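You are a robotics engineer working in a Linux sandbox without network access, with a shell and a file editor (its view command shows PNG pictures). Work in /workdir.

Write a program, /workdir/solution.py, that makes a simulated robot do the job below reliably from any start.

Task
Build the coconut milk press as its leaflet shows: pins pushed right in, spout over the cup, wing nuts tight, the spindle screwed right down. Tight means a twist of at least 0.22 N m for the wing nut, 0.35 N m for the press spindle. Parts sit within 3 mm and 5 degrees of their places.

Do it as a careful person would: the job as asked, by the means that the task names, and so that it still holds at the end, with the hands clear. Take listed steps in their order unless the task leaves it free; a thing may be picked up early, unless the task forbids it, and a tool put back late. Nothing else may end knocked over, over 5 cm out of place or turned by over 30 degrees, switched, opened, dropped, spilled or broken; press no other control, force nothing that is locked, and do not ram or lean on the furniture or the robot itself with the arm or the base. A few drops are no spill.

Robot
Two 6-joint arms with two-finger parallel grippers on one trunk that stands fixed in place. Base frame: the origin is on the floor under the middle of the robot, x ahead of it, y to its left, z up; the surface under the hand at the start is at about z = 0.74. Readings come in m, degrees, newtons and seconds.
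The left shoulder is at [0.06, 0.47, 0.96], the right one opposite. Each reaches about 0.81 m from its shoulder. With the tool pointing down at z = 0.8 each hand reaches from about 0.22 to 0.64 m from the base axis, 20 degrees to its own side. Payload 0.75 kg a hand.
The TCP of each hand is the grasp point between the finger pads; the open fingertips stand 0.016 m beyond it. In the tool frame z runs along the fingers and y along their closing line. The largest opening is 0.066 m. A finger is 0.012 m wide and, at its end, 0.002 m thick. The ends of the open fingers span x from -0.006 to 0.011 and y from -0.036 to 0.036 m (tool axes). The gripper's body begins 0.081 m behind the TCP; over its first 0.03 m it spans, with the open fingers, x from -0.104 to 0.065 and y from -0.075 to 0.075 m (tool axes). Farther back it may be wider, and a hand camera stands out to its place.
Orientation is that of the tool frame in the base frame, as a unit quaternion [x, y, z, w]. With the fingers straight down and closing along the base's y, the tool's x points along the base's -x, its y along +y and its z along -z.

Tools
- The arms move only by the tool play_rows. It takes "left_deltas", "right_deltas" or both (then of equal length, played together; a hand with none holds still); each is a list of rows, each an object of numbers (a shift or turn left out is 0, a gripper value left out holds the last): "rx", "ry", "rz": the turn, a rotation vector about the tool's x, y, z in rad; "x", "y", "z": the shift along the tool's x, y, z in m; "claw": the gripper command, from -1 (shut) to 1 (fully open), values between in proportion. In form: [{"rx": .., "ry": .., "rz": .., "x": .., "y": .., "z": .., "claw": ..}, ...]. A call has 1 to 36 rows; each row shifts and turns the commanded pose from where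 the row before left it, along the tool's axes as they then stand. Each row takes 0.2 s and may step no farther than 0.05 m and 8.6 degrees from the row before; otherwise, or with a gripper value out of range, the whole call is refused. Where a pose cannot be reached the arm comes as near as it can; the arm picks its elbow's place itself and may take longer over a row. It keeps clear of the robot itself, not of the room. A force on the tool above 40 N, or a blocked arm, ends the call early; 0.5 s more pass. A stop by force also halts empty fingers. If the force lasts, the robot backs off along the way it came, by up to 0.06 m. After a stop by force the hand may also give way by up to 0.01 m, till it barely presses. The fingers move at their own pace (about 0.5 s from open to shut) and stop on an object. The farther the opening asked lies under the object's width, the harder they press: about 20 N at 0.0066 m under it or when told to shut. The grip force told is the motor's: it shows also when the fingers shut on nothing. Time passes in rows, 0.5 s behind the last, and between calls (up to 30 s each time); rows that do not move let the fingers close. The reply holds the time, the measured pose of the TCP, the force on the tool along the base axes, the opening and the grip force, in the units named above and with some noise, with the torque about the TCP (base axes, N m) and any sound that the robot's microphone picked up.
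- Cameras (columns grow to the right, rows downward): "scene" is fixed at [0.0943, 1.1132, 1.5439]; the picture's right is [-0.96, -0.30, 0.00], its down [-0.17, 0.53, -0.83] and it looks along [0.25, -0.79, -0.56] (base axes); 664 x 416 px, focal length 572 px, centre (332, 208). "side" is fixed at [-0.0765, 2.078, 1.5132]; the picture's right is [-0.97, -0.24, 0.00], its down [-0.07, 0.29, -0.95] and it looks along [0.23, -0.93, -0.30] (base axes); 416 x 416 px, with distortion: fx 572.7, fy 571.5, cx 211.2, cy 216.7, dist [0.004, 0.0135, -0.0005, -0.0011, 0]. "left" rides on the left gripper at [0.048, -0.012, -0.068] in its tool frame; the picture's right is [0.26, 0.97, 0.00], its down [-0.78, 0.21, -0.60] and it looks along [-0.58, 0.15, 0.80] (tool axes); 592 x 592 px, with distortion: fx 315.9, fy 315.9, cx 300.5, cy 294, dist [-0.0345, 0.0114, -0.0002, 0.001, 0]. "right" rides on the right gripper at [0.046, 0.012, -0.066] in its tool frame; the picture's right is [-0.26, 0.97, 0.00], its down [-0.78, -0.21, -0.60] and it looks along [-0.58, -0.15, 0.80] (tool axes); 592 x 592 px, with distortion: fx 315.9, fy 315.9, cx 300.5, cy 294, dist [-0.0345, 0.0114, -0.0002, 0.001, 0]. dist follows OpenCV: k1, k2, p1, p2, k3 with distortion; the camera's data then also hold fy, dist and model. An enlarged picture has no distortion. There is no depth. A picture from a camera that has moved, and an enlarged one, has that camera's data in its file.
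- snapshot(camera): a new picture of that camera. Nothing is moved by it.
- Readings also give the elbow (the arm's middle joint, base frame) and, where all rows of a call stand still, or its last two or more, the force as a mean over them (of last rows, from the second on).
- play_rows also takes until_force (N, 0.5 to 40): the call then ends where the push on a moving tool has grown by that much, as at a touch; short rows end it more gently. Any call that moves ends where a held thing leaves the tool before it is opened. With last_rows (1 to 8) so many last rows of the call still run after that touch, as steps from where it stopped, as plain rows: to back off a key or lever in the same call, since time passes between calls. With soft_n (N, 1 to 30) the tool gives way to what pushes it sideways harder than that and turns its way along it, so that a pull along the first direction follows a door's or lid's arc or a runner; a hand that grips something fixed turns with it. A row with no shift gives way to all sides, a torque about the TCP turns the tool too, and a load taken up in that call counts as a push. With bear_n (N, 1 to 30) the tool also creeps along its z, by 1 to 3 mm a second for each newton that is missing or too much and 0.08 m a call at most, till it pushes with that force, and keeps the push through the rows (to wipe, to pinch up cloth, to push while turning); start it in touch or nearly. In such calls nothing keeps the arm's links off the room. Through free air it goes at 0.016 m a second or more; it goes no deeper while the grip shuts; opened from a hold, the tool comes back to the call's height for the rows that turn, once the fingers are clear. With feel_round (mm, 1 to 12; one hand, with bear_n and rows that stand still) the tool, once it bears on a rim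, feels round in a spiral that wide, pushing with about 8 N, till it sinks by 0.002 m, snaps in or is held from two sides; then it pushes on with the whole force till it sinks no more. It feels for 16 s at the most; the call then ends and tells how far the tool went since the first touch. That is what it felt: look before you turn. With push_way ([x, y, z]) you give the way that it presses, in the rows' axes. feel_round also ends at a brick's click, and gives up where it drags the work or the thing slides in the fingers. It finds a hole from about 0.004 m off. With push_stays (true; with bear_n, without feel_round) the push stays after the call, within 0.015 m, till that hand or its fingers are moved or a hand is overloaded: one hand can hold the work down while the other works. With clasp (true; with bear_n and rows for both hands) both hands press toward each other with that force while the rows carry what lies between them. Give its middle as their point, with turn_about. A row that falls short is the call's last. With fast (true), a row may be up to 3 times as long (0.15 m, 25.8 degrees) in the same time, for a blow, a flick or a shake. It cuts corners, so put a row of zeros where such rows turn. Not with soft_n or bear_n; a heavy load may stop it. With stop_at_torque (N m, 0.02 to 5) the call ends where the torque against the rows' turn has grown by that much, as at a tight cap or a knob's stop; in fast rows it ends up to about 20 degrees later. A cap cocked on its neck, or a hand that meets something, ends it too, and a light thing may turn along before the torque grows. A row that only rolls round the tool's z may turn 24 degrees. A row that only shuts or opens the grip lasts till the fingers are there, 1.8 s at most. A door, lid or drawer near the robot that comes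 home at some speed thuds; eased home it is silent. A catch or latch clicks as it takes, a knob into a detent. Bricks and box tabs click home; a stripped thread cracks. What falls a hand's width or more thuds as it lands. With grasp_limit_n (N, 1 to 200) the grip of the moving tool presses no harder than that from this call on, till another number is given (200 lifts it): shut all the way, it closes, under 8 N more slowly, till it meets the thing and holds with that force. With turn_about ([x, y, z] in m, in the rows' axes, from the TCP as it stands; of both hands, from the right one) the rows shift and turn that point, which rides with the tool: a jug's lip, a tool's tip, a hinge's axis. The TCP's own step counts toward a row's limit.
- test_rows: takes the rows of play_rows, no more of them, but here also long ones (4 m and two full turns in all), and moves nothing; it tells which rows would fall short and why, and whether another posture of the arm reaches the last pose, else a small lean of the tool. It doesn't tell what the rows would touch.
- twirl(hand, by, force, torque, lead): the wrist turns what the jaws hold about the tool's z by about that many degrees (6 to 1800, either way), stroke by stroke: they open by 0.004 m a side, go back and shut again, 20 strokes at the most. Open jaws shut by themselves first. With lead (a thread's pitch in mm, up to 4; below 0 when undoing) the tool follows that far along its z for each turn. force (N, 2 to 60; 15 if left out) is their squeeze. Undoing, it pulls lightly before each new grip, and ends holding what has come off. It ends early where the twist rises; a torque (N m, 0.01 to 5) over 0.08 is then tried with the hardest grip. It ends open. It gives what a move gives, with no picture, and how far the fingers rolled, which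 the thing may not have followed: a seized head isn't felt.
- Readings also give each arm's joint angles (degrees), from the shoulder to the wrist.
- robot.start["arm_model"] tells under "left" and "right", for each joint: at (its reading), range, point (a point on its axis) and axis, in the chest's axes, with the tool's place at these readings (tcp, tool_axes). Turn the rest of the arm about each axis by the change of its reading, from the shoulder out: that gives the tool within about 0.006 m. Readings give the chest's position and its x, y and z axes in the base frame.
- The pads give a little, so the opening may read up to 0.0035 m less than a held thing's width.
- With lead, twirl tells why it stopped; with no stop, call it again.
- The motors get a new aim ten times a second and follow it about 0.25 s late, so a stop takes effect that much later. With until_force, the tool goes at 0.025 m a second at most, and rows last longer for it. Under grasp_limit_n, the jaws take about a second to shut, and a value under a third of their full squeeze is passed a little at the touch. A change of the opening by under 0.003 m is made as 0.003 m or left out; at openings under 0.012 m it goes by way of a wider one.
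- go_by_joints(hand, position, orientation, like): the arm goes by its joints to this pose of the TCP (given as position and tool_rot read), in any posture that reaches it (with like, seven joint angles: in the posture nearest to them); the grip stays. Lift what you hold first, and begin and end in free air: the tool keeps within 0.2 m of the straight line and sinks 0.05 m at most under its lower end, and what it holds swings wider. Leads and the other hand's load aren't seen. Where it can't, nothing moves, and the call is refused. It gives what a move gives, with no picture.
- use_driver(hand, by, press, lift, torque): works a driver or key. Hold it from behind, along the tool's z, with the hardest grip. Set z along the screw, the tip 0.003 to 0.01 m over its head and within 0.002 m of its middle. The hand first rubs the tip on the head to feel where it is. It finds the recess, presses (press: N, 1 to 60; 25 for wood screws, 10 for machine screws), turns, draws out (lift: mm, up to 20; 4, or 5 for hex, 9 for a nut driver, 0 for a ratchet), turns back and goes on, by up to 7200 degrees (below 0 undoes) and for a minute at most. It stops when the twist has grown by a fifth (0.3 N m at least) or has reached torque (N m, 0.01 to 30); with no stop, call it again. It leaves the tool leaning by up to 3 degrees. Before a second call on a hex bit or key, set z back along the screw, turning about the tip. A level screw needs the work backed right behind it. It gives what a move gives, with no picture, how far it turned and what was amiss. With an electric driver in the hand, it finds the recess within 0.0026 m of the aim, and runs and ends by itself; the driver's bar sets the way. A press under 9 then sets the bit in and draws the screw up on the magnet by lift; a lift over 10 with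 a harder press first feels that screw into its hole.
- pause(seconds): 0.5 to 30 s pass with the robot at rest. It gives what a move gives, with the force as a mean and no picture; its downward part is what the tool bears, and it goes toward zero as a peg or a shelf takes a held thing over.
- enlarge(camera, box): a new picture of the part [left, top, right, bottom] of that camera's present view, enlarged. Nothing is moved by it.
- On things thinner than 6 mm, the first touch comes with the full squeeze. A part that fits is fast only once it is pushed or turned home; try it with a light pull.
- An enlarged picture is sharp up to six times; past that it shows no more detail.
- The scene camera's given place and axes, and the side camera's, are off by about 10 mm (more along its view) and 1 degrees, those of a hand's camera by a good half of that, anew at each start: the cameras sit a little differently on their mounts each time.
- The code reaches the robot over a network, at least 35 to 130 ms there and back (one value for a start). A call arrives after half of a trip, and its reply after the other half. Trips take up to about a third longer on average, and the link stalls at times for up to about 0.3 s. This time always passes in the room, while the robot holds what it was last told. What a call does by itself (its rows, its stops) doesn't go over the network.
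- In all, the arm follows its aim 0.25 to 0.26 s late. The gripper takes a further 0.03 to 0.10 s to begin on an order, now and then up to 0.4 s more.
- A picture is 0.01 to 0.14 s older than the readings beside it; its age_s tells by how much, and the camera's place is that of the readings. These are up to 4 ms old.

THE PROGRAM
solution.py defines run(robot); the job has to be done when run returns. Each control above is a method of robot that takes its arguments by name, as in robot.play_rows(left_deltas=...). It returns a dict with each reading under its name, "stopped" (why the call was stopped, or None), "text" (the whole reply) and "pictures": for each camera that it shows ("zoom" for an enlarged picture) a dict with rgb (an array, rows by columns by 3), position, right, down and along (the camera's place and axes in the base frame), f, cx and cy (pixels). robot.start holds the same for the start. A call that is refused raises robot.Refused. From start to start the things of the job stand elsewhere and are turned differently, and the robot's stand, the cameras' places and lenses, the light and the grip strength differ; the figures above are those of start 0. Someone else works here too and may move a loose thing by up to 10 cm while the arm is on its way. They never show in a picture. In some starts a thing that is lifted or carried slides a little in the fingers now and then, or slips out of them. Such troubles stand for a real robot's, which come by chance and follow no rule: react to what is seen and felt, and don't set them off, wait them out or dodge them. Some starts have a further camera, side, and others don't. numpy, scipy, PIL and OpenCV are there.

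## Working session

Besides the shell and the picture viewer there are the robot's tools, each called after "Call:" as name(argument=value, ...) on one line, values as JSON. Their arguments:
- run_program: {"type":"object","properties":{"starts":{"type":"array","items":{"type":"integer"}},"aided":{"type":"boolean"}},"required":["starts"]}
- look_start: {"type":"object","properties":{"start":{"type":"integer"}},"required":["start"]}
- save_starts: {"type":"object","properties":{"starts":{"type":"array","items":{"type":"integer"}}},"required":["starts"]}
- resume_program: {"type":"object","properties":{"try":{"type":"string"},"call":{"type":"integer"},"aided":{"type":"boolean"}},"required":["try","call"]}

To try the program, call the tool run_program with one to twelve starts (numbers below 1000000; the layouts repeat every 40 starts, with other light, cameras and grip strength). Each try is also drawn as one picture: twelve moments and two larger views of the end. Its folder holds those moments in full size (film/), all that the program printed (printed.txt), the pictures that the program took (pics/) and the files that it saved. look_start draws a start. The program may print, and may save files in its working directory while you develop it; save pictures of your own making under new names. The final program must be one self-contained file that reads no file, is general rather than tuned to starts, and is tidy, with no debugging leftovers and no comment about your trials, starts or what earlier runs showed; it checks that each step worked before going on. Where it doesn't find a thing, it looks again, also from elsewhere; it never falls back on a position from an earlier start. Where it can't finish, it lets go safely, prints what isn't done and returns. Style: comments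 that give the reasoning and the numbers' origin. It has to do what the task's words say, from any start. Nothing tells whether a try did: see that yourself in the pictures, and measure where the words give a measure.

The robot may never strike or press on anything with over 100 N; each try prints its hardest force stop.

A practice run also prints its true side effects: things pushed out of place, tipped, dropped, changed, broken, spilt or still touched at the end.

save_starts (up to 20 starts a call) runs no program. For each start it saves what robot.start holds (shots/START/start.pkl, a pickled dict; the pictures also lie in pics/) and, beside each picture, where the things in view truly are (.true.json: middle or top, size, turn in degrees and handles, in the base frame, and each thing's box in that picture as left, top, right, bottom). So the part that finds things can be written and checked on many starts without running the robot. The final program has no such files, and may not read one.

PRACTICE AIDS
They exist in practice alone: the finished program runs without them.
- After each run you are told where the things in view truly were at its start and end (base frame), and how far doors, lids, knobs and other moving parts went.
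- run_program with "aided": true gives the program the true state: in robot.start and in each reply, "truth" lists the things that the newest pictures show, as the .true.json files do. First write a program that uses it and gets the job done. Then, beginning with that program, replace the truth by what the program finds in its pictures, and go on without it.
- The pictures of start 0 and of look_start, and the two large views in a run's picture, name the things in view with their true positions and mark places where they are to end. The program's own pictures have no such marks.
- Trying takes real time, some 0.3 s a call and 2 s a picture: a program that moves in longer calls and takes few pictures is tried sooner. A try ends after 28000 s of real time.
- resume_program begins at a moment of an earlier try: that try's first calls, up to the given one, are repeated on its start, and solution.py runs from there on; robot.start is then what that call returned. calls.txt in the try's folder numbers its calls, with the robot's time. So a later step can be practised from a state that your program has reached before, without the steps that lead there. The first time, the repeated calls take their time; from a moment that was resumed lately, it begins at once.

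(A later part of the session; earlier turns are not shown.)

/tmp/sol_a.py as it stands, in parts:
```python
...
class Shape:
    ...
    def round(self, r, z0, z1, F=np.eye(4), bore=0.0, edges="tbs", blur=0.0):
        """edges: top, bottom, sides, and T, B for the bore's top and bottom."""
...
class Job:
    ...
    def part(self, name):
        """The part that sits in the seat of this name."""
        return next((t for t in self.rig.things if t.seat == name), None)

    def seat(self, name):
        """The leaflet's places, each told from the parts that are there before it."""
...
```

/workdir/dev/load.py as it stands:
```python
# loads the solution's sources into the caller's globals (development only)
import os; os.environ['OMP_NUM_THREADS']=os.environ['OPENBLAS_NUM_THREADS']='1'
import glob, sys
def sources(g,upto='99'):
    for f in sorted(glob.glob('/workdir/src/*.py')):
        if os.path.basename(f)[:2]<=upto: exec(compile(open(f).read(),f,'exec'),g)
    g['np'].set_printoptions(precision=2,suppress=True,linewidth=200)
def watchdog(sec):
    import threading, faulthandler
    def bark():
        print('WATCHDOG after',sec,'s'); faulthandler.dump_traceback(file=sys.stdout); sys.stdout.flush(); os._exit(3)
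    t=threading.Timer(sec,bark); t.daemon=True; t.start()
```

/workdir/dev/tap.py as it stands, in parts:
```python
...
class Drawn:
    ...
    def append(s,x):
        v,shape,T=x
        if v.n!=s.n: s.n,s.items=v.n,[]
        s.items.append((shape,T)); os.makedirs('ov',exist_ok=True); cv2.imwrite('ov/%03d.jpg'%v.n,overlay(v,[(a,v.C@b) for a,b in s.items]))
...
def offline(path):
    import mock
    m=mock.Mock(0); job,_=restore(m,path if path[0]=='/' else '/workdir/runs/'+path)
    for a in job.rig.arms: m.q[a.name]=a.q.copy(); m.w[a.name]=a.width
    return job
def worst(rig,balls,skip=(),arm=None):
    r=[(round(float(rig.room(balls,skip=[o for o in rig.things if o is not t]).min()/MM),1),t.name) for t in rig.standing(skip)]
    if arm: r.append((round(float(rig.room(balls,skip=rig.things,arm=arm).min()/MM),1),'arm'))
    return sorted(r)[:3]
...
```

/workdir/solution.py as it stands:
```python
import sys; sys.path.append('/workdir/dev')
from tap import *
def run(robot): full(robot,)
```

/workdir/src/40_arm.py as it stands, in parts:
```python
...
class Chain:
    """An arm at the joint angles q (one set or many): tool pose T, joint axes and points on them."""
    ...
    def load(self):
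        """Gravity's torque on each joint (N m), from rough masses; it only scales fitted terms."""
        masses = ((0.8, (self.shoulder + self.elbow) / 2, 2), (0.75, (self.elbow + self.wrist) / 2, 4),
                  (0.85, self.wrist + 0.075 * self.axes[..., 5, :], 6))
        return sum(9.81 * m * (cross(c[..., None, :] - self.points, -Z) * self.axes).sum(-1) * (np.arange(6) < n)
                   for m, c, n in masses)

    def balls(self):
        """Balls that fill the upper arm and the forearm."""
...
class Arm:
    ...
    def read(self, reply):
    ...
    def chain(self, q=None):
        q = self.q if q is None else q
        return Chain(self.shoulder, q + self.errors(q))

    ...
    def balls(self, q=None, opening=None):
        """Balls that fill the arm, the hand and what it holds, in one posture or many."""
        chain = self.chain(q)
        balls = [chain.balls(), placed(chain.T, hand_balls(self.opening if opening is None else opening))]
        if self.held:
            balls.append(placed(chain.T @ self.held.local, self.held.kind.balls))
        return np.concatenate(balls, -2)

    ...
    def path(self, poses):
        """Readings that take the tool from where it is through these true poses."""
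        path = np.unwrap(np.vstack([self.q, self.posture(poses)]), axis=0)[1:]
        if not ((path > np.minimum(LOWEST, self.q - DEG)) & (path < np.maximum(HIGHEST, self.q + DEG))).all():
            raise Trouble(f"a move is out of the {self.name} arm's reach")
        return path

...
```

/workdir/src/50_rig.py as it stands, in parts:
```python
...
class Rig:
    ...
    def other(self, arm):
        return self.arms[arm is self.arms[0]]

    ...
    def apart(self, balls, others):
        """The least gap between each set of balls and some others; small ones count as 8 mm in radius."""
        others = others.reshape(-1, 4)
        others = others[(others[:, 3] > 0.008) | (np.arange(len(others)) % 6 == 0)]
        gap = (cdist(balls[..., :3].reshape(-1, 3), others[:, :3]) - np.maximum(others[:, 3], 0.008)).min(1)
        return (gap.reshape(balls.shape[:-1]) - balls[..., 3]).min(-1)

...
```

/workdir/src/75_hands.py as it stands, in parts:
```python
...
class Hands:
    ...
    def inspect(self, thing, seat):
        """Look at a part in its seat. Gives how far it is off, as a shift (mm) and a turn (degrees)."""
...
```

```bash
cd /workdir; export OMP_NUM_THREADS=1 OPENBLAS_NUM_THREADS=1; cat > /tmp/a.py <<'E'
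import sys; sys.path.append('/workdir/dev')
from tap import *
np.set_printoptions(precision=3,suppress=True)
job=offline('040_start32/ck_end.pkl'); rig=job.rig
D=pickle.load(open('/workdir/runs/040_start32/data.pkl','rb'))
for c,m,A in D[-12:]:
    print(c,m,[ (a.chain(x[1]).T[:3,3]) for a,x in zip(rig.arms,A)])
E
python /tmp/a.py; cat dev/mock.py | head -50
```

```text
327 play_rows [array([0.36, 0.18, 0.78]), array([0.3 , 0.04, 0.77])]
328 play_rows [array([0.36, 0.18, 0.78]), array([0.3 , 0.04, 0.77])]
329 play_rows [array([0.36, 0.18, 0.78]), array([0.3 , 0.04, 0.77])]
330 play_rows [array([0.36, 0.18, 0.78]), array([0.3 , 0.04, 0.77])]
331 play_rows [array([0.36, 0.18, 0.78]), array([0.3 , 0.04, 0.79])]
332 play_rows [array([0.36, 0.18, 0.78]), array([0.3 , 0.04, 0.79])]
333 play_rows [array([0.36, 0.18, 0.78]), array([0.3 , 0.04, 0.79])]
334 play_rows [array([0.33, 0.18, 0.81]), array([0.3 , 0.04, 0.79])]
335 play_rows [array([0.33, 0.18, 0.82]), array([0.3 , 0.04, 0.8 ])]
336 play_rows [array([0.35, 0.46, 1.07]), array([0.3 , 0.04, 0.8 ])]
337 play_rows [array([0.33, 0.47, 1.1 ]), array([0.3 , 0.04, 0.8 ])]
338 play_rows [array([0.33, 0.47, 1.1 ]), array([ 0.33, -0.47,  1.1 ])]
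# minimal stand-in robot: ideal arms, checks row limits
import load; load.sources(globals(),'40')
import sys; sys.path.append('/workdir'); from tr import start
class Mock:
    class Refused(Exception): pass
    def __init__(s,n):
        s.start=start(n); s.sh={h:np.array([.06,.47*(1 if h=='left' else -1),.96]) for h in HANDS}; s.sg={h:np.array([k,1,1,k,1,k]) for h,k in zip(HANDS,(-1,1))}
        s.q={h:np.array(s.start[h+'_joint angles'])[[0,1,3,4,5,6]]*DEG*s.sg[h] for h in HANDS}; s.w={h:.066 for h in HANDS}; s.t=0; s.calls=0
    def reply(s):
        r=dict(stopped=None,text='',time_s=s.t); s.calls+=1
        for h in HANDS:
            r[h+'_joint angles']=np.insert(s.q[h]*s.sg[h]/DEG,2,0); r[h+'_position']=Chain(s.sh[h],s.q[h]).T[:3,3]; r[h+'_contact_force']=r[h+'_moment']=np.zeros(3); r[h+'_grip_width']=s.w[h]
        return r
    def goto(s,h,T):
        o=joints_for(s.sh[h],T); q=o; assert np.isfinite(q).all(); s.q[h]=q
    def play_rows(s,**k):
        for h in HANDS:
            rows=k.get(h+'_deltas',[]); assert len(rows)<=36
            for r in rows:
                v=np.array([r.get(x,0) for x in('x','y','z','rx','ry','rz')]); assert norm(v[:3])<=.05 and norm(v[3:])<=(8.6 if v[:5].any() else 24)*DEG
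                s.goto(h,Chain(s.sh[h],s.q[h]).T@pose(rot(v[3:]),v[:3])); s.t+=.2
                if 'claw' in r: s.w[h]=.033*(r['claw']+1)
        s.t+=.6; return s.reply()
    def go_by_joints(s,hand,position,orientation,like=None):
        o=np.array(orientation); s.goto(hand,pose(rot(unit(o[:3])*2*np.arctan2(norm(o[:3]),o[3])),position)); return s.reply()
    def enlarge(s,camera,box):
        assert 0<=box[0]<box[2]<=592 and 0<=box[1]<box[3]<=592,box
        r=s.reply(); r['pictures']={'zoom':s.start['pictures'][camera]}; return r
    def pause(s,seconds): s.t+=seconds; return s.reply()
if __name__=='__main__':
    import runpy, os; os.chdir('/tmp'); m=Mock(0); runpy.run_path('/workdir/solution.py')['run'](m); print(m.t,m.calls)
```

```bash
cd /workdir; export OMP_NUM_THREADS=1 OPENBLAS_NUM_THREADS=1; cat >> dev/tap.py <<'E'
def at_call(run,call,ck='end'):
    """offline job with the arms as they stood after that call"""
    job=offline('%s/ck_%s.pkl'%(run,ck)); D=pickle.load(open('/workdir/runs/%s/data.pkl'%run,'rb'))
    for c,m,A in D:
        if c==call:
            for a,x in zip(job.rig.arms,A): a.aim,a.q=x[0].copy(),x[1].copy(); job.rig.robot.q[a.name]=a.q.copy()
    return job
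E
cat > /tmp/a.py <<'E'
import sys; sys.path.append('/workdir/dev')
from tap import *
np.set_printoptions(precision=3,suppress=True)
job=at_call('040_start32',334); rig=job.rig
for a in rig.arms:
    print(a.name,a.q/DEG,a.T[:3,3],a.adrift,a.width,worst(rig,a.balls(),arm=rig.other(a)))
r=rig.route
def route(arm,q,*a,**k):
    x=r(arm,q,*a,**k); print('route',arm.name,arm.chain(q).T[:3,3],x is not None); return x
rig.route=route
thing=job.part('left pin'); seat=job.seat('left pin')
try: job.hands.inspect(thing,seat)
except Exception as e: import traceback; traceback.print_exc(limit=-2)
E
python /tmp/a.py
```

```text
left [ -63.28   21.06  125.06   66.09   39.54 -122.8 ] [0.33 0.18 0.81] False 0.0266 [(20.6, 'arm'), (22.0, 'pin'), (25.0, 'cup')]
right [ 63.74  42.61  79.75   9.31  39.76 -79.8 ] [0.3  0.04 0.79] False 0.0 [(16.3, 'cup'), (18.5, 'post'), (20.6, 'arm')]
     doubt 1.50 [0. 0. 1.]
route left [0.23 0.19 0.88] False
route left [0.16 0.19 0.92] False
route left [0.17 0.13 0.92] False
route left [0.17 0.24 0.92] False
route left [0.26 0.19 0.91] False
route left [0.27 0.22 0.91] FalseTraceback (most recent call last):
  File "/workdir/src/55_eyes.py", line 236, in narrow
    view = self.eyes.watch(arms, self.point, radius, 0.22 + radius, 35, (a, b),
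                           lambda arm, q, toward: 4 * (toward @ direction) ** 2 + 3 * np.maximum(toward @ way + 0.2, 0))
  File "/workdir/src/55_eyes.py", line 97, in watch
    raise Trouble("no camera can be brought to look there")
tap.Trouble: no camera can be brought to look there
```

```bash
cd /workdir; W=170 dev/lg 040_start39 "## left nut" | head -48
```

```text
## left nut
left nut plan 1.51 True ('right', ([ 0., 0., 19.]), 41.5, 40, 50, ([0.39, 0.11, 0.91])) 0.1s
 v133 hover 0.83 [ 1.18 -1.7 -3.41 0.77 -0.63 0.26]
 width 40.6 of 41.5 [ 0.47 -0.18 -1.44 -0.27 -0.15 -0.03]
 v134 hold 0.80 share 0.97 [-1.51 1.38 0.97 0.47 0.67 -2.11]
 v135 hold 0.73 share 0.97 [-0.03 -0.16 0.04 0.03 0.05 -0.86]
 lined up, doubt 0.21 [-0.15 3.18 -7.12 0.87 -0.63 2.23]
 F 0 short 0.8 [-0.4 -1.25] [0.9 1.3 2.5]
 SHORT 585 right (row 1: the arm would meet the other arm; short by 0.027 m and 3.0 degrees)
 SHORT 587 right (row 1: the arm would meet the other arm; short by 0.023 m and 2.0 degrees)
 SHORT 590 right (row 1: the arm would meet the other arm; short by 0.027 m and 2.0 degrees)
Trouble: the robot holds the right arm back.
 SHORT 592 right (row 1: the arm would meet the other arm; short by 0.02 m and 2.0 degrees)
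 SHORT 595 right (row 1: the arm would meet the other arm; short by 0.029 m and 3.0 degrees)
Trouble: the robot holds the right arm back.
 SHORT 597 right (row 1: the arm would meet the other arm; short by 0.021 m and 2.0 degrees)
 SHORT 600 right (row 1: the arm would meet the other arm; short by 0.026 m and 3.0 degrees)
Trouble: the robot holds the right arm back.
 SHORT 602 right (row 1: the arm would meet the other arm; short by 0.02 m and 2.0 degrees)
 SHORT 605 right (row 1: the arm would meet the other arm; short by 0.028 m and 3.0 degrees)
Trouble: the robot holds the right arm back.
 SHORT 607 right (row 1: the arm would meet the other arm; short by 0.02 m and 2.0 degrees)
 SHORT 610 right (row 1: the arm would meet the other arm; short by 0.028 m and 3.0 degrees)
Trouble: the robot holds the right arm back.
 SHORT 612 right (row 1: the arm would meet the other arm; short by 0.021 m and 2.0 degrees)
 SHORT 615 right (row 1: the arm would meet the other arm; short by 0.029 m and 3.0 degrees)
Trouble: the robot holds the right arm back.
 SHORT 617 right (row 1: the arm would meet the other arm; short by 0.021 m and 2.0 degrees)
 SHORT 620 right (row 1: the arm would meet the other arm; short by 0.028 m and 3.0 degrees)
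Trouble: the robot holds the right arm back.
 SHORT 622 right (row 1: the arm would meet the other arm; short by 0.02 m and 2.0 degrees)
 SHORT 625 right (row 1: the arm would meet the other arm; short by 0.028 m and 3.0 degrees)
Trouble: the robot holds the right arm back.
 SHORT 627 right (row 1: the arm would meet the other arm; short by 0.021 m and 2.0 degrees)
 SHORT 630 right (row 1: the arm would meet the other arm; short by 0.028 m and 3.0 degrees)
Trouble: the robot holds the right arm back.
Giving up: the robot holds the right arm back.
Not done: left nut, right nut, spindle.
== cpu 133 s, mem 394 MB, robot 985.9 s, wall 1385
== checkpoint end call 637 t 1385
```

```bash
cd /workdir; cat src/85_screw.py
```

```text
# ---------------------------------------------------------------- running threads down

class Thread:
    """A threaded part, in mm: its pitch, the height of its wings and the axis square to them, the
    opening that clears its hub, and how far past the wings' middle the fingertips go. torque is the
    least that counts as tight (N m)."""

    def __init__(self, pitch, wings, across, opening, past, torque):
        self.pitch, self.wings, self.opening, self.past = (v * MM for v in (pitch, wings, opening, past))
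        self.across, self.torque = across, torque


THREADS = {NUT: Thread(1.25, 17, Y, 27, 8, 0.22), SPINDLE: Thread(2, 77, X, 40, 12, 0.35)}


class Fork:
    """Turns a wing nut or the spindle with the half-open fingers standing between its wings: the
    wrist rolls on, lifts clear, rolls back and comes down half a turn behind. Nothing is gripped,
    so the tool may lean, and a few mm off the middle do no harm."""

    END = 120 * DEG   # of a stroke; farther round, the case on the gripper's back nears the forearm
    FREE = 51 * DEG   # from midway between the wings till a finger meets one

    def __init__(self, hands, thing, seat):
        self.hands, self.rig, self.thing, self.seat = hands, hands.rig, thing, seat
        self.thread = THREADS[thing.kind]
        self.friction = [0.12]  # twists read at the wrist while the thread runs free
        self.arm = self.lean = None

    def posture(self, raised):
        """Readings with the fingers midway between the wings, or raised clear above them."""
        arm, thread = self.arm, self.thread
        centre = carry(self.thing.T, thread.wings * Z) + raised * (thread.past + 0.014 + thread.opening / 2 * np.sin(self.lean)) * Z
        out = unit((centre - arm.shoulder) * [1, 1, 0])
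        q = arm.posture(frame(out * np.sin(self.lean) - Z * np.cos(self.lean), cross(Z, out), centre) @ shift(z=thread.past - TIP * MM))
        q[5] = 0
        q[5] = wrap(heading(arm.chain(q).T[:3, 1]) - heading(self.thing.T[:3, :3] @ thread.across) + 35 * DEG, np.pi) - 35 * DEG
        return q

    def come(self):
        """Choose the arm and the least lean that leave room to reach, and go there."""
        options = []
        for self.arm, self.lean in itertools.product(self.rig.arms, np.arange(0, 31, 2.5) * DEG):
            sweep = np.array([[*self.posture(raised)[:5], roll] for raised in (1, 0) for roll in np.linspace(-self.END, self.END, 9)])
            options.append((strain(sweep).max() + (self.lean / (14 * DEG)) ** 2, self.arm, self.lean, sweep))
        cost, self.arm, self.lean, sweep = min(options, key=lambda o: o[0])
        print('   fork', self.arm.name, 'lean %.0f cost %.2f' % (self.lean / DEG, cost))
        if not np.isfinite(cost):
            raise Trouble(f"no hand reaches over the {self.thing.name}")
        other = self.rig.other(self.arm)
        if self.rig.room(self.arm.balls(sweep), self.rig.things, other).min() < MARGIN:
            self.rig.park(other)
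        self.arm.grip(self.thread.opening)
        self.rig.travel(self.arm, self.posture(1))

    def look(self):
        """See how the part stands under the raised hand. It may have turned more or less than the hand."""
        thing, eyes = self.thing, self.hands.eyes
        view = eyes.look(self.arm, thing.middle, thing.shape.size + 0.015)
        doubt = spread(2.5, (0.7, 0.7, 10))
        fit = locate(view, thing.shape, [Fit(thing.T, doubt)], eyes.blinds(thing), tries=60)
        if fit.merit < SURE * thing.kind.clarity:
            priors = [Fit(thing.T @ turn(Z, a), spread(3.5, (1, 1, 10))) for a in np.arange(0, 180, 20) * DEG]
            fit = max(fit, locate(view, thing.shape, priors, eyes.blinds(thing)), key=lambda fit: fit.merit)
        eyes.drawn.append((view, thing.shape, inv(view.C) @ fit.T))
        print('   v%d fork %.2f z %.1f' % (view.n, fit.merit / thing.kind.clarity, fit.T[2, 3] / MM), change(thing.T, fit.T) / np.repeat([MM, DEG], 3))
        if fit.merit < (LIKELY - 0.05) * thing.kind.clarity:
            raise Lost(thing)
        thing.T = around(fit.T, carry(fit.T, self.thread.wings * Z), cross(fit.T[:3, 2], Z))

    def twist(self):
        return -self.arm.moment @ self.arm.T[:3, 2]

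    def tighten(self):
        """Creep on to twice the torque that counts as tight, for the wrist's reading is good only to
        0.1 N m. The seats give: each degree adds about 0.025 N m."""
        arm, goal, step = self.arm, 2 * self.thread.torque + np.median(self.friction), 3 * DEG
        while arm.aim[5] < self.END + 35 * DEG:
            arm.play(arm.roll(arm.aim[5] + step) + [{}])
            print('      roll %.0f twist %.2f' % (arm.q[5] / DEG, self.twist()))
            if self.twist() > goal:
                return True
            step = np.clip((goal - self.twist()) / 0.03, 2, 8) * DEG
        return False

    def stroke(self):
        """Turn the part by up to half a turn. Tells whether it has come tight."""
        arm, thing, low, tight = self.arm, self.thing, self.posture(0), False
        arm.play(arm.roll(low[5]) + arm.rows(arm.lead(arm.paced(np.linspace([*arm.q[:5], low[5]], low, 8), 0.01))))
        arm.settle(arm.chain(low).T, within=3.5 * MM, tries=3)
        miss = change(arm.T, arm.chain(low).T)[:3]
        if miss[2] > -7 * MM:  # else a finger stands on a wing
            try:
                # At this pace the stop comes some 15 degrees late, about where the part is tight.
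                arm.play(arm.roll(self.END, 12 * DEG), stop_at_torque=0.12)
                self.friction.append(self.twist())
            except Trouble as trouble:
                tight = "torque" in str(trouble) and self.tighten()
            ahead = heading(thing.T[:3, :3] @ self.thread.across) - heading(arm.T[:3, 1]) - self.FREE
            thing.T = moved(thing.T, -self.thread.pitch * (ahead % np.pi) / (2 * np.pi) * Z) @ turn(Z, -ahead)
        print('      stroke', miss / MM, 'twist %.2f' % self.friction[-1])
        back = arm.q[5] - 15 * DEG
        for _ in range(3):
            with contextlib.suppress(Trouble):  # as the wings leave the fingers, the robot may take that for a slip
                rising = np.linspace([*arm.q[:5], back], [*self.posture(1)[:5], back], 8)
                arm.play(arm.roll(back) + arm.rows(arm.lead(arm.paced(rising, 0.015))))
                break
        if arm.adrift:
            arm.take_aim()
        return tight

    def drive(self):
        """Run the part down and tighten it. False if it doesn't come tight in the turns that takes,
        or if four turns haven't drawn it down at all."""
        self.come()
        heights = []
        for _ in range(int(2 * self.seat.travel / self.thread.pitch) + 8):
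            self.look()
            heights.append(self.thing.T[2, 3])
            if len(heights) > 8 and heights[-1] > heights[-9] - MM:
                break
            if self.stroke():
                self.look()
                return True
        return False
```

```bash
cd /workdir; export OMP_NUM_THREADS=1 OPENBLAS_NUM_THREADS=1; cat > /tmp/a.py <<'E'
import sys; sys.path.append('/workdir/dev')
from tap import *
np.set_printoptions(precision=3,suppress=True)
job=offline('040_start39/ck_end.pkl'); rig=job.rig
D=pickle.load(open('/workdir/runs/040_start39/data.pkl','rb'))
for c,m,A in D:
  if 578<=c<=597 or c>628:
    for a,x in zip(rig.arms,A): a.q=x[1]
    L,R=rig.arms
    print(c,m,L.T[:3,3].round(3).tolist(),R.T[:3,3].round(3).tolist(),(R.q/DEG).round().tolist(),'apart %.0f'%(rig.apart(R.balls(),L.balls())*1e3), 'aim off %.0f'%(1e3*norm(Chain(R.shoulder,A[1][0]).T[:3,3]-Chain(R.shoulder,A[1][1]).T[:3,3])))
print((L.q/DEG).round(), TWIST/DEG)
E
python /tmp/a.py; grep -n "585" runs/040_start39/calls.txt | head -3 | cut -c1-600
```

```text
578 play_rows [0.228, 0.085, 1.001] [0.389, 0.1, 0.949] [53.0, 39.0, 66.0, 44.0, 38.0, -60.0] apart 79 aim off 15
579 play_rows [0.228, 0.085, 1.0] [0.39, 0.101, 0.95] [53.0, 39.0, 66.0, 44.0, 38.0, -62.0] apart 80 aim off 18
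580 play_rows [0.228, 0.085, 1.0] [0.391, 0.101, 0.951] [53.0, 39.0, 66.0, 44.0, 38.0, -62.0] apart 81 aim off 26
581 play_rows [0.228, 0.085, 1.0] [0.39, 0.1, 0.95] [53.0, 39.0, 66.0, 44.0, 38.0, -60.0] apart 80 aim off 33
582 play_rows [0.228, 0.085, 1.0] [0.39, 0.101, 0.952] [53.0, 39.0, 65.0, 44.0, 38.0, -61.0] apart 80 aim off 32
583 play_rows [0.228, 0.085, 1.0] [0.39, 0.102, 0.947] [53.0, 40.0, 66.0, 46.0, 37.0, -62.0] apart 79 aim off 9
584 play_rows [0.228, 0.086, 0.999] [0.385, 0.104, 0.945] [70.0, 41.0, 63.0, -48.0, 41.0, 67.0] apart 20 aim off 10
585 play_rows [0.228, 0.086, 0.999] [0.385, 0.105, 0.945] [70.0, 41.0, 63.0, -48.0, 42.0, 67.0] apart 19 aim off 40
587 play_rows [0.228, 0.086, 0.999] [0.385, 0.105, 0.945] [70.0, 41.0, 63.0, -47.0, 42.0, 67.0] apart 19 aim off 20
589 play_rows [0.228, 0.086, 0.999] [0.384, 0.104, 0.943] [70.0, 41.0, 63.0, -47.0, 42.0, 67.0] apart 20 aim off 2
590 play_rows [0.227, 0.086, 0.999] [0.384, 0.104, 0.943] [70.0, 41.0, 63.0, -47.0, 42.0, 67.0] apart 20 aim off 63
592 play_rows [0.227, 0.086, 0.999] [0.384, 0.104, 0.943] [70.0, 41.0, 63.0, -47.0, 42.0, 67.0] apart 20 aim off 20
594 play_rows [0.227, 0.086, 0.999] [0.384, 0.105, 0.943] [70.0, 41.0, 63.0, -47.0, 42.0, 67.0] apart 19 aim off 1
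595 play_rows [0.228, 0.086, 0.999] [0.384, 0.105, 0.943] [70.0, 41.0, 63.0, -47.0, 42.0, 67.0] apart 19 aim off 54
597 play_rows [0.228, 0.086, 0.999] [0.384, 0.105, 0.943] [70.0, 41.0, 63.0, -47.0, 42.0, 67.0] apart 19 aim off 21
629 play_rows [0.227, 0.086, 0.998] [0.383, 0.105, 0.94] [70.0, 41.0, 63.0, -47.0, 42.0, 67.0] apart 19 aim off 0
630 play_rows [0.227, 0.086, 0.998] [0.383, 0.105, 0.94] [70.0, 41.0, 63.0, -47.0, 42.0, 67.0] apart 19 aim off 54
632 play_rows [0.331, 0.468, 1.101] [0.383, 0.105, 0.939] [70.0, 42.0, 63.0, -47.0, 42.0, 67.0] apart 293 aim off 1
633 play_rows [0.332, 0.468, 1.101] [0.383, 0.108, 0.949] [70.0, 42.0, 62.0, -47.0, 42.0, 67.0] apart 289 aim off 11
634 play_rows [0.331, 0.468, 1.1] [0.383, 0.109, 0.949] [70.0, 41.0, 62.0, -47.0, 42.0, 67.0] apart 289 aim off 10
635 play_rows [0.331, 0.468, 1.1] [0.358, 0.1, 0.983] [73.0, 35.0, 67.0, -48.0, 43.0, 70.0] apart 287 aim off 12
636 go_by_joints [0.331, 0.468, 1.1] [0.357, 0.1, 0.983] [73.0, 35.0, 67.0, -48.0, 43.0, 70.0] apart 287 aim off 12
637 play_rows [0.331, 0.468, 1.1] [0.333, -0.469, 1.102] [1.0, -27.0, 110.0, -1.0, 79.0, 5.0] apart 781 aim off 4
[  0. -28. 111.  -1.  81.  -0.] 59.99999999999999
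340:340 585.6 s play_rows
585:585 951.1 s play_rows
```

```bash
cd /workdir; V=1 W=150 dev/lg 040_start36 "## right pin" | grep -v "doubt [0-9.]* \[" | head -120
```

```text
## right pin
right pin plan 4.91 False ('right', ([0. , 0. , 5.9]), 50.6, 0, 0, ([ 0.31, -0.16, 0.75])) 17.9s
 v83 hover 0.76 [ 0.55 0.92 1.63 -1.31 -0.47 0.56]
 width 49.9 of 50.6 [-0.25 -0.5 -0.13 -0.06 0.05 -0.02]
 v84 hold 0.85 share 0.87 [ 0.48 -0.13 -1. -0.3 0.25 0.18]
 v85 hold 0.90 share 0.87 [-0.14 -0.13 0.27 -0.36 -0.22 -0.34]
 v86 close pin 0.76 [ 311.92 -159.77 749.28] tilt 90
 put down 0.76 [ 0.18 0.13 1.34 -0.98 0.01 -0.27]
right pin plan 1.58 True ('right', ([ 0., 0., -13.]), 14.3, 40, 40, ([ 0.38, -0.04, 0.77])) 0.8s
 v87 hover 0.82 [-0.09 0.61 -0.52 0.55 0.48 0.24]
 width 13.1 of 14.3 [ 0.4 -0.36 0.93 -0.23 0.06 -0.32]
 v88 hold 0.80 share 0.57 [ 0.63 -0.75 0.13 -0.67 -0.45 0.65]
 v89 hold 0.86 share 0.57 [-0.42 -0.02 0. 0.08 0.61 -0.36]
 v90 right base 0.76 share 0.08 [ 0.59 1.35 0.4 0.18 -0.16 -0.03]
 v90 right pin 0.82 share 0.57 [-0.04 -0.03 -0.01 -0.01 0.02 -0.01]
 v91 left base 0.64 share 0.15 [ 0.11 -0.38 1.13 -0.39 0.26 -0.12]
 v91 left pin 0.72 share 0.52 [-0.42 0.33 0.4 -0.12 -0.04 -0.03]
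 v92 left base 0.81 share 0.16 [ 0.5 -0.55 0.18 -0.24 0.07 -0.09]
 v92 left pin 0.87 share 0.48 [-0.93 0.48 0.9 0.08 -0.02 0. ]
 brace [-91.88 62.91 26.07] [-0. -0.34 -0.94]
 braced [ 1.55 0.49 1.08 -0.15 -0.7 -0.59] [-1.2 -0.7 20.7]
 F 0 short 28.5 [0.19 0.55] [-5.4 -7.3 1.6]
 F 3 short 28.5 [0.18 0.65] [-5.4 -3.2 1.4]
 F 5 short 28.1 [-0.16 0.05] [-5.2 2.6 -5.6]
 F 8 short 27.6 [-0.33 -0.11] [-7.4 5. -6.2]
 F 11 short 26.3 [-1.1 0.21] [-11. 0.6 -5.7]
 v93 hold 0.84 share 0.54 [ 0.34 -0.12 -0.75 0.34 1.57 -0.34]
 F 11 short 24.8 [-2.01 -0.05] [-12.1 -1.1 1.1]
 F 11 short 24.5 [-1.97 0.05] [-15. -3.1 2.9]
 F 13 short 22.6 [-3.14 0.75] [-12.2 3.3 -3.2]
 F 13 short 21.4 [-3.12 0.57] [-16.3 -3.9 2.7]
 F 13 short 20.5 [-3.39 0.73] [-16.2 -4. 0.7]
 F 13 short 20.1 [-3.39 0.68] [-16.5 -4.1 -0.3]
 F 16 short 15.4 [-4.24 0.78] [-13.2 3.8 -4.5]
 F 16 short 14.0 [-4.29 0.61] [-19.8 -4.8 0.2]
 F 16 short 13.8 [-4.3 0.74] [-22. -6.8 2.4]
 F 19 short 10.9 [-4.06 1.3 ] [-17.6 4.5 -4.4]
 F 19 short 9.9 [-3.79 1.47] [-22.1 -4.9 -0.3]
 F 19 short 9.6 [-3.65 1.56] [-21.6 -3.2 -0.1]
 F 21 short 5.6 [-4.27 2.04] [-17.6 2.4 -7.7]
 F 21 short 4.7 [-4.16 2.74] [-23.1 -6.6 -1.2]
 F 21 short 4.4 [-4.14 2.78] [-23.1 -7.7 -0.5]
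 F 24 short -0.3 [-4.73 3.2 ] [-15.7 7.3 -9.3]
 v94 right base 0.63 share 0.18 [ 6.55 2.91 0.11 0.05 -0.36 2.53]
 v94 right pin 0.61 share 0.83 [-9.27 -3.01 -2.03 -0.01 0.66 -0. ]
 v95 right base 0.66 share 0.29 [ 4.4 1.1 0.44 -0.03 0.33 2.05]
 v95 right pin 0.84 share 0.82 [-2.65 -0.89 2.5 -0.88 6.33 -1.57]
 v96 left base 0.85 share 0.19 [-0.61 0.55 0.48 -0.33 0.18 -0.02]
 v96 left pin 0.85 share 0.86 [-1.24 1.22 -0.27 0.03 0.39 0.64]
 inspect pin score 0.85 [-13.54 -1.7 1.12 -0.64 5.22 -0.92]
 v97 right base 0.73 share 0.28 [-0.24 -0.34 0.3 0.17 0.03 0.3 ]
 v97 right pin 0.82 share 0.82 [ 0.33 -1.02 0.66 -0.05 -0.15 -0.42]
 v98 left base 0.83 share 0.19 [-0.69 0.49 0.07 -0.32 0.08 -0.16]
 v98 left pin 0.86 share 0.86 [-0.95 0.28 0.21 -0. 0.26 0.38]
 inspect pin score 0.86 [-13.58 -1.75 1.11 -0.67 5.3 -0.96]
Trouble: the pin doesn't sit right.
right pin plan 0.37 True ('right', ([ 0., 0., -13.]), 14.3, 35, 40, ([ 0.39, -0.04, 0.77])) 0.0s
 v99 hover 0.83 [-1.67 0.72 0.41 0.19 0.73 -0.24]
 width 13.4 of 14.3 [-0.8 0.3 0.69 0.05 -0.14 -0.01]
 v100 hold 0.83 share 0.51 [ 0.93 0.25 -0.26 -0.36 -0.58 0.11]
 v101 right base 0.78 share 0.08 [-1.15 0.76 0.17 0.27 -0.27 0.05]
 v101 right pin 0.85 share 0.51 [-0.02 -0.04 -0.01 0.1 0.04 -0.12]
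 v102 left base 0.79 share 0.17 [-0.36 0.65 0.94 -0.53 0.4 -0.24]
 v102 left pin 0.77 share 0.53 [-0.25 0.28 0.22 -0.05 0.13 0.15]
 brace [57.41 54.17 26.66] [-0.3 -0.17 -0.94]
 braced [ 3.08 1.28 0.13 0.17 -1.17 -0.81] [ 1.2 -2.7 24.8]
 F 0 short 13.5 [-1.59 0.8 ] [ 2.3 0.5 -2. ]
 F 3 short 13.0 [-0.7 0.03] [-4.6 -2.1 3.7]
 F 5 short 13.0 [-1.17 -0.4 ] [-11.5 -7.2 4.9]
 F 8 short 12.8 [-1.12 -0.43] [-13.9 -8.3 2.7]
 F 11 short 11.9 [-1.06 -0.76] [-14.1 -3.5 1.9]
 F 11 short 11.8 [-1.09 -0.89] [-13.7 -1.6 -2.1]
 F 13 short 9.9 [ 0. -0.66] [-16.7 -7.1 0.4]
 F 13 short 9.5 [ 0.01 -0.8 ] [-15.4 -3.9 -0.2]
 F 16 short 3.8 [ 1.02 -0.2 ] [-16. -1.3 0. ]
 F 16 short -10.9 [2.07 5.5 ] [-9.7 -0.9 -0.7]
 F 19 short -27.3 [ 2.52 10.5 ] [-13.2 -4.9 0.2]
 v103 right base 0.28 share 0.28 [ 7.57 -3.35 -2.96 -0.27 -0.03 -0.64]
 v103 right pin 0.54 share 0.74 [ 0.4 -1.4 0.33 1.3 -1.01 0.49]
 v104 left base 0.14 share 0.13 [-6.02 -4.3 4.59 -0.3 0.22 -0.6 ]
 v104 left pin 0.22 share 0.19 [-2.2 2.81 -0.86 0.05 0.92 0.81]
 v105 left base 0.13 share 0.14 [-4.64 0.1 4.01 -0.48 0.18 -0.62]
 v105 left pin 0.21 share 0.19 [-1.91 2.54 -1.76 0.06 0.84 0.74]
 inspect pin score 0.54 [27.89 -7.28 2.08 0.29 -2.34 0.72]
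 v106 right base 0.28 share 0.28 [ 7.24 -3.31 -3.34 -0.51 0.11 -0.52]
 v106 right pin 0.53 share 0.73 [ 0.25 -0.66 0.43 0.18 -0.21 -0.16]
 v107 left base 0.13 share 0.14 [-5.57 -3.03 4.78 -0.57 0.37 -0.62]
 v107 left pin 0.24 share 0.19 [-3. 2.33 -1.77 -0.12 1.83 1.86]
 v108 left base 0.13 share 0.14 [-5.46 -2.42 5.66 -0.41 0.21 -0.62]
 v108 left pin 0.21 share 0.19 [-2.01 3.4 -1.41 0.03 1.2 1.14]
 inspect pin score 0.53 [27.92 -7.38 2.14 0.31 -2.52 0.59]
Trouble: the pin doesn't sit right.
right pin plan inf False None 5.1s
Trouble: the pin isn't where it was seen.
 v109 in press pin 0.44 share 0.70 [-1.46 -1.17 2.34 2.05 0.39 8.56]
 v110 in press pin 0.45 share 0.70 [-1.52 -1.03 2.2 1.77 0.37 8.67]
pin 0.1s []
pin 0.2s []
pin 2.2s [(0.3, [431, 208, 746]), (0.24, [472, 96, 764]), (0.2, [440, 15, 758]), (0.14, [444, 13, 759])]
pin 0.4s [(0.48, [343, 96, 757]), (0.34, [260, -353, 748]), (0.29, [253, 181, 747]), (0.29, [255, -363, 748]), (0.16, [259, -296, 747])]
 v115 close pin 0.61 [346.19 101.91 765.83] tilt 92
right pin plan inf False None 4.8s
Trouble: the pin isn't where it was seen.
 v116 in press pin 0.60 share 0.94 [-0.12 0.22 0.3 0.03 -0.09 0.18]
 v117 in press pin 0.59 share 0.93 [-0.3 0.06 0.75 -0.83 1.87 0.71]
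pin 0.1s [(0.51, [344, 99, 759])]
 v119 close pin 0.57 [346.13 102.12 765.45] tilt 93
right pin plan inf False None 5.4s
Trouble: the pin isn't where it was seen.
 v120 in press pin 0.59 share 0.94 [ 0.11 0.18 0.2 0.04 -0.22 -0.12]
 v121 in press pin 0.55 share 0.92 [ 0.34 0.63 0.18 -0.09 -0.15 -0.3 ]
pin 0.2s [(0.36, [254, -74, 746])]
pin 0.1s [(0.5, [344, 99, 759])]
 v124 close pin 0.56 [346.55 102.53 765.53] tilt 93
right pin plan 19.96 False ('left', ([ 0., 0., -13.]), 14.3, 47, 10, ([ 0.31, -0.03, 0.76])) 5.0s
 v125 hover 0.49 [-0.47 -0.97 0.86 -1.01 -0.41 1.84]
Trouble: the pin isn't where it was seen.
 v126 in press pin 0.58 share 0.93 [-0.23 -0.06 0.11 -0.28 -0.05 0.28]
 v127 in press pin 0.58 share 0.94 [-0.43 -0.28 0.38 -0.14 0. 0.19]
pin 0.2s [(0.79, [375, 111, 761]), (0.2, [262, 139, 758])]
```

```bash
cd /workdir; sed -n 1,75p src/30_parts.py
```

```text
# ---------------------------------------------------------------- the kit and the hand
# All sizes are in mm, measured by fitting these shapes to enlarged pictures of the real things.
# Each part's z points up in the finished press. The press's x points from the cup to the
# pedestal, on whose axis its origin lies.

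TABLE = 0.74          # height of the table, from the job's description
BOARD = 8 * MM        # thickness of the two boards that the parts are laid out on
PLATE, CUP_X, RECESS_Z, PAN_FLOOR = 12, -94, 47.3, 13
POST_Y, SOCKET_X, SOCKET_TOP, PIN_Z, SHOULDER_Z, STUD_TOP = 80, 16.3, 47.1, 28.2, 138, 166


def base_shape():
    s = Shape(3)
    s.prism(rectangle(-129.3, 65.3, -101.3, 101.3), 0.7, PLATE - 0.7, edges="")
    corners = rectangle(-127.5, 63.5, -99.5, 99.5)  # axes of the plate's rounded edges
    for a, b in zip(corners, np.roll(corners, -1, 0)):
        for z in (2.5, PLATE - 2.5):
            s.outline([*a, z], [*b, z], 2.5, blur=0.2)
    s.round(52, PLATE, RECESS_Z, edges="b", blur=0.3)
    s.round(52, RECESS_Z, 56, bore=30.5, edges="tTB")
    s.outline(PLATE * Z, 56 * Z, 52)
    s.round(32, PLATE, 16, shift(CUP_X), bore=29, edges="tT")
    for y in (POST_Y, -POST_Y):
        F = shift(0, y)
        s.prism(square(14.5), PLATE, SOCKET_TOP, F, edges="t")
        s.loop(square(10.3), SOCKET_TOP, F)
        s.prism(rectangle(-SOCKET_X, 20, -14.4, 14.4), PLATE, 41.2, F, edges="bs")
        for x in (-SOCKET_X, 20):
            s.line([x, -14.4, 41.2], [x, 14.4, 41.2], F)
        s.circle(3.4, -SOCKET_X, shift(0, y, PIN_Z) @ ALONG_X)
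    return s.finish()


def board_shape(holders):
    s = Shape(3)
    s.prism(rectangle(-150, 150, -125, 125), 0, 8, blur=0.3)
    if holders:
        for y in (85, 25):
            s.prism(square(15), 8, 24, shift(100, y))
            s.loop(square(10), 24, shift(100, y))
        s.round(18, 8, 50, shift(85, -60), bore=8.9, edges="tbsT")
    return s.finish()


def cup_shape():
    s = Shape(2)
    s.round(26, 0, 2.5, edges="b", blur=0.2)
    s.round(26.2, 2.5, 19, bore=25.5, edges="")
    s.round(27.1, 19, 37, bore=26.4, edges="")
    s.round(28, 37, 38, bore=26.5, edges="tT")
    s.circle(24.5, 2.5, blur=0.3)
    for z in range(1, 37, 3):  # the wall widens toward the rim
        s.outline(z * Z, (z + 3) * Z, 26 + 2 * (z + 1.5) / 38)
    return s.finish()


def pan_shape():
    s = Shape(3)
    s.round(30, 0, 9, edges="b", blur=0.3)
    s.round(60, 9, PAN_FLOOR, edges="")
    s.round(60, PAN_FLOOR, 30, bore=57, edges="")
    s.outline(9 * Z, 30 * Z, 60)
    for r, z in ((60, 30), (57, 30), (57, PAN_FLOOR), (60, 9)):
        s.circle(r, z, arc=(-167, 167))
    for side in (1, -1):  # the spout's two walls
        s.prism(rectangle(-86, -61, side * 8.3, side * 10.8), 9, 26.8, edges="")
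        for y, z in ((10.8, 26.8), (8.3, 26.8), (8.3, PAN_FLOOR), (10.8, 9)):
            s.line([-86, side * y, z], [-61, side * y, z])
        s.line([-86, side * 10.8, 9], [-86, side * 10.8, 26.8])
    s.line([-86, -8.3, PAN_FLOOR], [-86, 8.3, PAN_FLOOR])
    for a in (45, 135, 225, 315):  # the lugs that centre the basket
        s.prism(rectangle(43.6, 50.2, -4.2, 4.2), PAN_FLOOR, 19.5, turn(Z, a * DEG), edges="tb", blur=0.4)
    return s.finish()
```

```bash
cd /workdir; cat > /tmp/pins.py <<'E'
import glob,re
for f in sorted(glob.glob('runs/03[5-7]_*/log.txt')+glob.glob('runs/040_*/log.txt')):
    L=open(f).read().splitlines(); side=None; cur=None
    for l in L:
        if l.startswith('##'): side=l[3:] if 'pin' in l else None
        if not side: continue
        if l.startswith('   brace ') or 'no brace' in l: cur=[l.strip()[:30].replace('brace',''),[]]
        m=re.match(r'\s+F (\d+) short (\S+)',l)
        if m and cur: cur[1].append((int(m[1]),float(m[2])))
        if 'inspect pin' in l and cur:
            Fs=[F for F,s in cur[1] if s>2.5]
            print(f[5:16],side[0],re.sub(r'\s+',' ',cur[0]).split(']')[0],'F',max(Fs or [0]),'/',cur[1][-1] if cur[1] else None,'insp',re.sub(r'\s+',' ',l.split('[')[1])[:6]); cur=None
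E
python /tmp/pins.py
```

```text
035_start15 l  [-101.95 -93.07 23.86 F 13 / (19, -4.8) insp -3.54 
035_start15 l  [ 58.25 -92.84 23.87 F 5 / (8, 0.7) insp -1.71 
035_start15 l  [-109.99 -56.94 28.33 F 0 / (11, -0.5) insp -0.8 -
035_start15 r  [-110.03 56.9 28.33 F 8 / (11, -0.1) insp -0.57 
035_start16 l  [-110.48 -87.2 28.29 F 11 / (13, -0.8) insp -0.52 
035_start16 r  [-110.55 81.23 28.  F 11 / (13, -4.2) insp -0.4 0
035_start17 l  [-103.91 -90.24 26.35 F 8 / (11, 0.5) insp -1.3 0
035_start17 l  [-109.95 -87.26 28.29 F 0 / (11, -0.1) insp -0.6 -
035_start17 r  [-109.54 87.19 28.29 F 11 / (13, -0.3) insp -1.02 
035_start18 l  [-107.75 -82. 28.01 F 8 / (11, -0.9) insp -0.61 
035_start18 r  [-111.35 93.96 25.73 F 13 / (16, -2.9) insp -0.98 
035_start19 l  [-107.14 -82.12 27.94 F 11 / (13, -2.3) insp -0.55 
035_start19 r  [-110.79 82.41 28.22 F 16 / (19, -6.8) insp  0.25 
035_start20 l  [-112.64 -57.91 27.97 F 16 / (19, -3.2) insp -0.68 
035_start20 r  [-109.96 92.43 26.67 F 11 / (13, -0.9) insp -0.68 
035_start21 l  [53.1 94.46 25.09 F 11 / (13, -0.9) insp -0.49 
035_start21 r  [-103.88 90.23 26.34 F 16 / (19, -8.4) insp -1.26 
035_start22 l  [57.01 93.96 23.87 F 11 / (13, -2.5) insp -0.62 
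035_start22 r  [-104.2 90.62 26.33 F 16 / (19, -3.9) insp -0.5 -
036_start18 l  [50.98 95.75 24.41 F 13 / (16, -0.3) insp -1.02 
036_start18 r  [-106.62 90.88 26.98 F 13 / (16, -7.7) insp -0.73 
037_start24 l  [56.69 95.21 23.02 F 8 / (11, -0.4) insp -0.26 
037_start24 r  [-91.18 90.53 27.01 F 13 / (16, -2.6) insp -0.52 
037_start25 l  [-92.58 -81.97 27.98 F 8 / (11, -0.2) insp -0.69 
037_start25 r  [-89.07 90.37 26.37 F 16 / (19, -8.0) insp -0.86 
037_start26 l  [-86.33 -92.43 23.84 F 11 / (13, -0.6) insp -0.63 
037_start26 r  [-92.45 87.91 27.98 F 13 / (16, -2.8) insp -0.67 
037_start28 l  [-92.25 -82.37 28.  F 16 / (19, -7.1) insp -0.85 
037_start28 r  [-92.28 87.7 27.99 F 8 / (11, 0.6) insp -0.58 
037_start29 l  [-97.12 -85.28 28.31 F 11 / (13, -0.6) insp -0.19 
037_start29 r  [-92.29 82.36 28.  F 11 / (13, -0.8) insp -0.55 
037_start31 l  [-100.22 -80.86 27.04 F 11 / (13, -1.0) insp -0.53 
037_start31 r  [-91.79 62.91 26.06 F 16 / (19, -2.8) insp -0.16 
040_start33 l  [-92.59 -82.11 28.01 F 5 / (8, 0.4) insp -0.19 
040_start33 r  [-88.84 90.14 26.36 F 11 / (13, -0.4) insp -0.61 
040_start34 l  [-97.55 -82.26 28.01 F 13 / (16, -6.0) insp -0.37 
040_start34 r  [-86.47 92.56 23.85 F 13 / (16, -2.2) insp -0.78 
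040_start35 l  [-97.81 -82.43 28.  F 8 / (11, 0.8) insp -0.34 
040_start35 r  [-92.4 87.81 27.99 F 8 / (11, 0.9) insp -0.55 
040_start36 l  [-97.57 -82.24 28.01 F 11 / (13, -1.0) insp -0.71 
040_start36 r  [-91.88 62.91 26.07 F 21 / (24, -0.3) insp -13.54
040_start36 r  [57.41 54.17 26.66 F 16 / (19, -27.3) insp 27.89 
040_start37 l  [-92.32 -87.7 28.  F 8 / (11, 0.4) insp -0.52 
040_start37 r  [-92.37 82.27 28.  F 8 / (11, 0.9) insp -1.11 
040_start38 l  [-92.65 -82.06 28.01 F 13 / (16, -0.4) insp -0.75 
040_start38 r  [-96.02 93.98 25.74 F 13 / (16, -1.6) insp -2. -0
040_start38 r  [-97.81 57.63 27.99 F 0 / (11, 0.4) insp -0.72 
040_start39 l  [-92.54 -82.17 28.01 F 11 / (13, -0.7) insp -0.02 
040_start39 r  [-95.57 94.05 25.72 F 8 / (11, -0.9) insp -0.88 
040_start65 l  [-95.6 -57.84 28.19 F 11 / (13, -0.4) insp -1. -0
040_start65 r  [-89.45 90.77 26.37 F 11 / (13, -1.8) insp -0.62 
040_start70 l  [-92.29 -82.4 28.01 F 11 / (13, 0.7) insp -0.69 
040_start70 r  [-97.45 63.09 26.11 F 16 / (19, 0.3) insp -1.81 
040_start70 r  [50.15 91.06 27.29 F 0 / (11, -3.8) insp -0.87 
```

```bash
cd /workdir; cat > /tmp/cap.py <<'E'
import numpy as np
from scipy.optimize import linprog
C=np.array([(x,y) for x in(-127,63) for y in(-99,99)])*1e-3
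def cap(b,N,f,mu=.5,W=23.5,com=(-.02,0),free=0):
    # normal loads: linear distribution
    A=np.vstack([np.ones(4),C.T]); rhs=np.array([W+N,W*com[0]+N*b[0],W*com[1]+N*b[1]])
    n=np.maximum(np.linalg.lstsq(A,rhs,rcond=None)[0],0)
    a=np.arange(16)*np.pi/8; D=np.c_[np.cos(a),np.sin(a)]
    pts=list(C)+[np.array(b)]; lim=list(mu*n)+[free]
    nv=1+2*5; Aeq=np.zeros((3,nv)); Aeq[:,0]=[1,0,.080]  # pin at y=-80: torque=-y*Fx
    Aub=[];bub=[]
    for i,(p,l) in enumerate(zip(pts,lim)):
        Aeq[:,1+2*i]=[1,0,-p[1]];Aeq[:,2+2*i]=[0,1,p[0]]
        for d in D: r=np.zeros(nv); r[1+2*i:3+2*i]=d; Aub.append(r); bub.append(l)
    beq=-np.array([f[0],f[1],b[0]*f[1]-b[1]*f[0]])
    r=linprog(-np.eye(nv)[0],Aub,bub,Aeq,beq,bounds=[(None,None)]*nv); return r.x[0],r.x[-2:]
print('none',cap((0,0),0,(0,0))[0])
for b in [(-95,85),(-95,55),(50,85),(50,55),(-95,-55),(50,-55),(50,-85),(0,-80)]:
    b=np.array(b)*1e-3
    print(b,[('%.1f'%cap(b,N,(0,0),free=fr)[0]) for N,fr in((20,0),(20,4),(30,0),(30,4),(30,12))],cap(b,30,(0,0),free=12)[1].round())
E
python /tmp/cap.py
```

```text
none 9.538216254902126
[-0.095  0.085] ['14.5', '15.4', '16.5', '17.3', '18.2'] [-11.  -5.]
[-0.095  0.055] ['15.6', '17.2', '18.3', '19.6', '21.8'] [-11.  -4.]
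[0.05  0.085] ['13.0', '13.4', '14.5', '14.9', '15.8'] [-10.   7.]
[0.05  0.055] ['14.2', '15.2', '16.1', '17.1', '19.2'] [-12.   2.]
[-0.095 -0.055] ['19.4', '23.1', '24.2', '27.9', '35.1'] [-12.   0.]
[ 0.05  -0.055] ['18.6', '22.1', '22.7', '26.2', '33.2'] [-12.   2.]
[ 0.05  -0.085] ['19.8', '23.9', '24.6', '28.8', '37.2'] [-12.   2.]
[ 0.   -0.08] ['20.1', '24.2', '25.4', '29.4', '37.4'] [-12.   2.]
```

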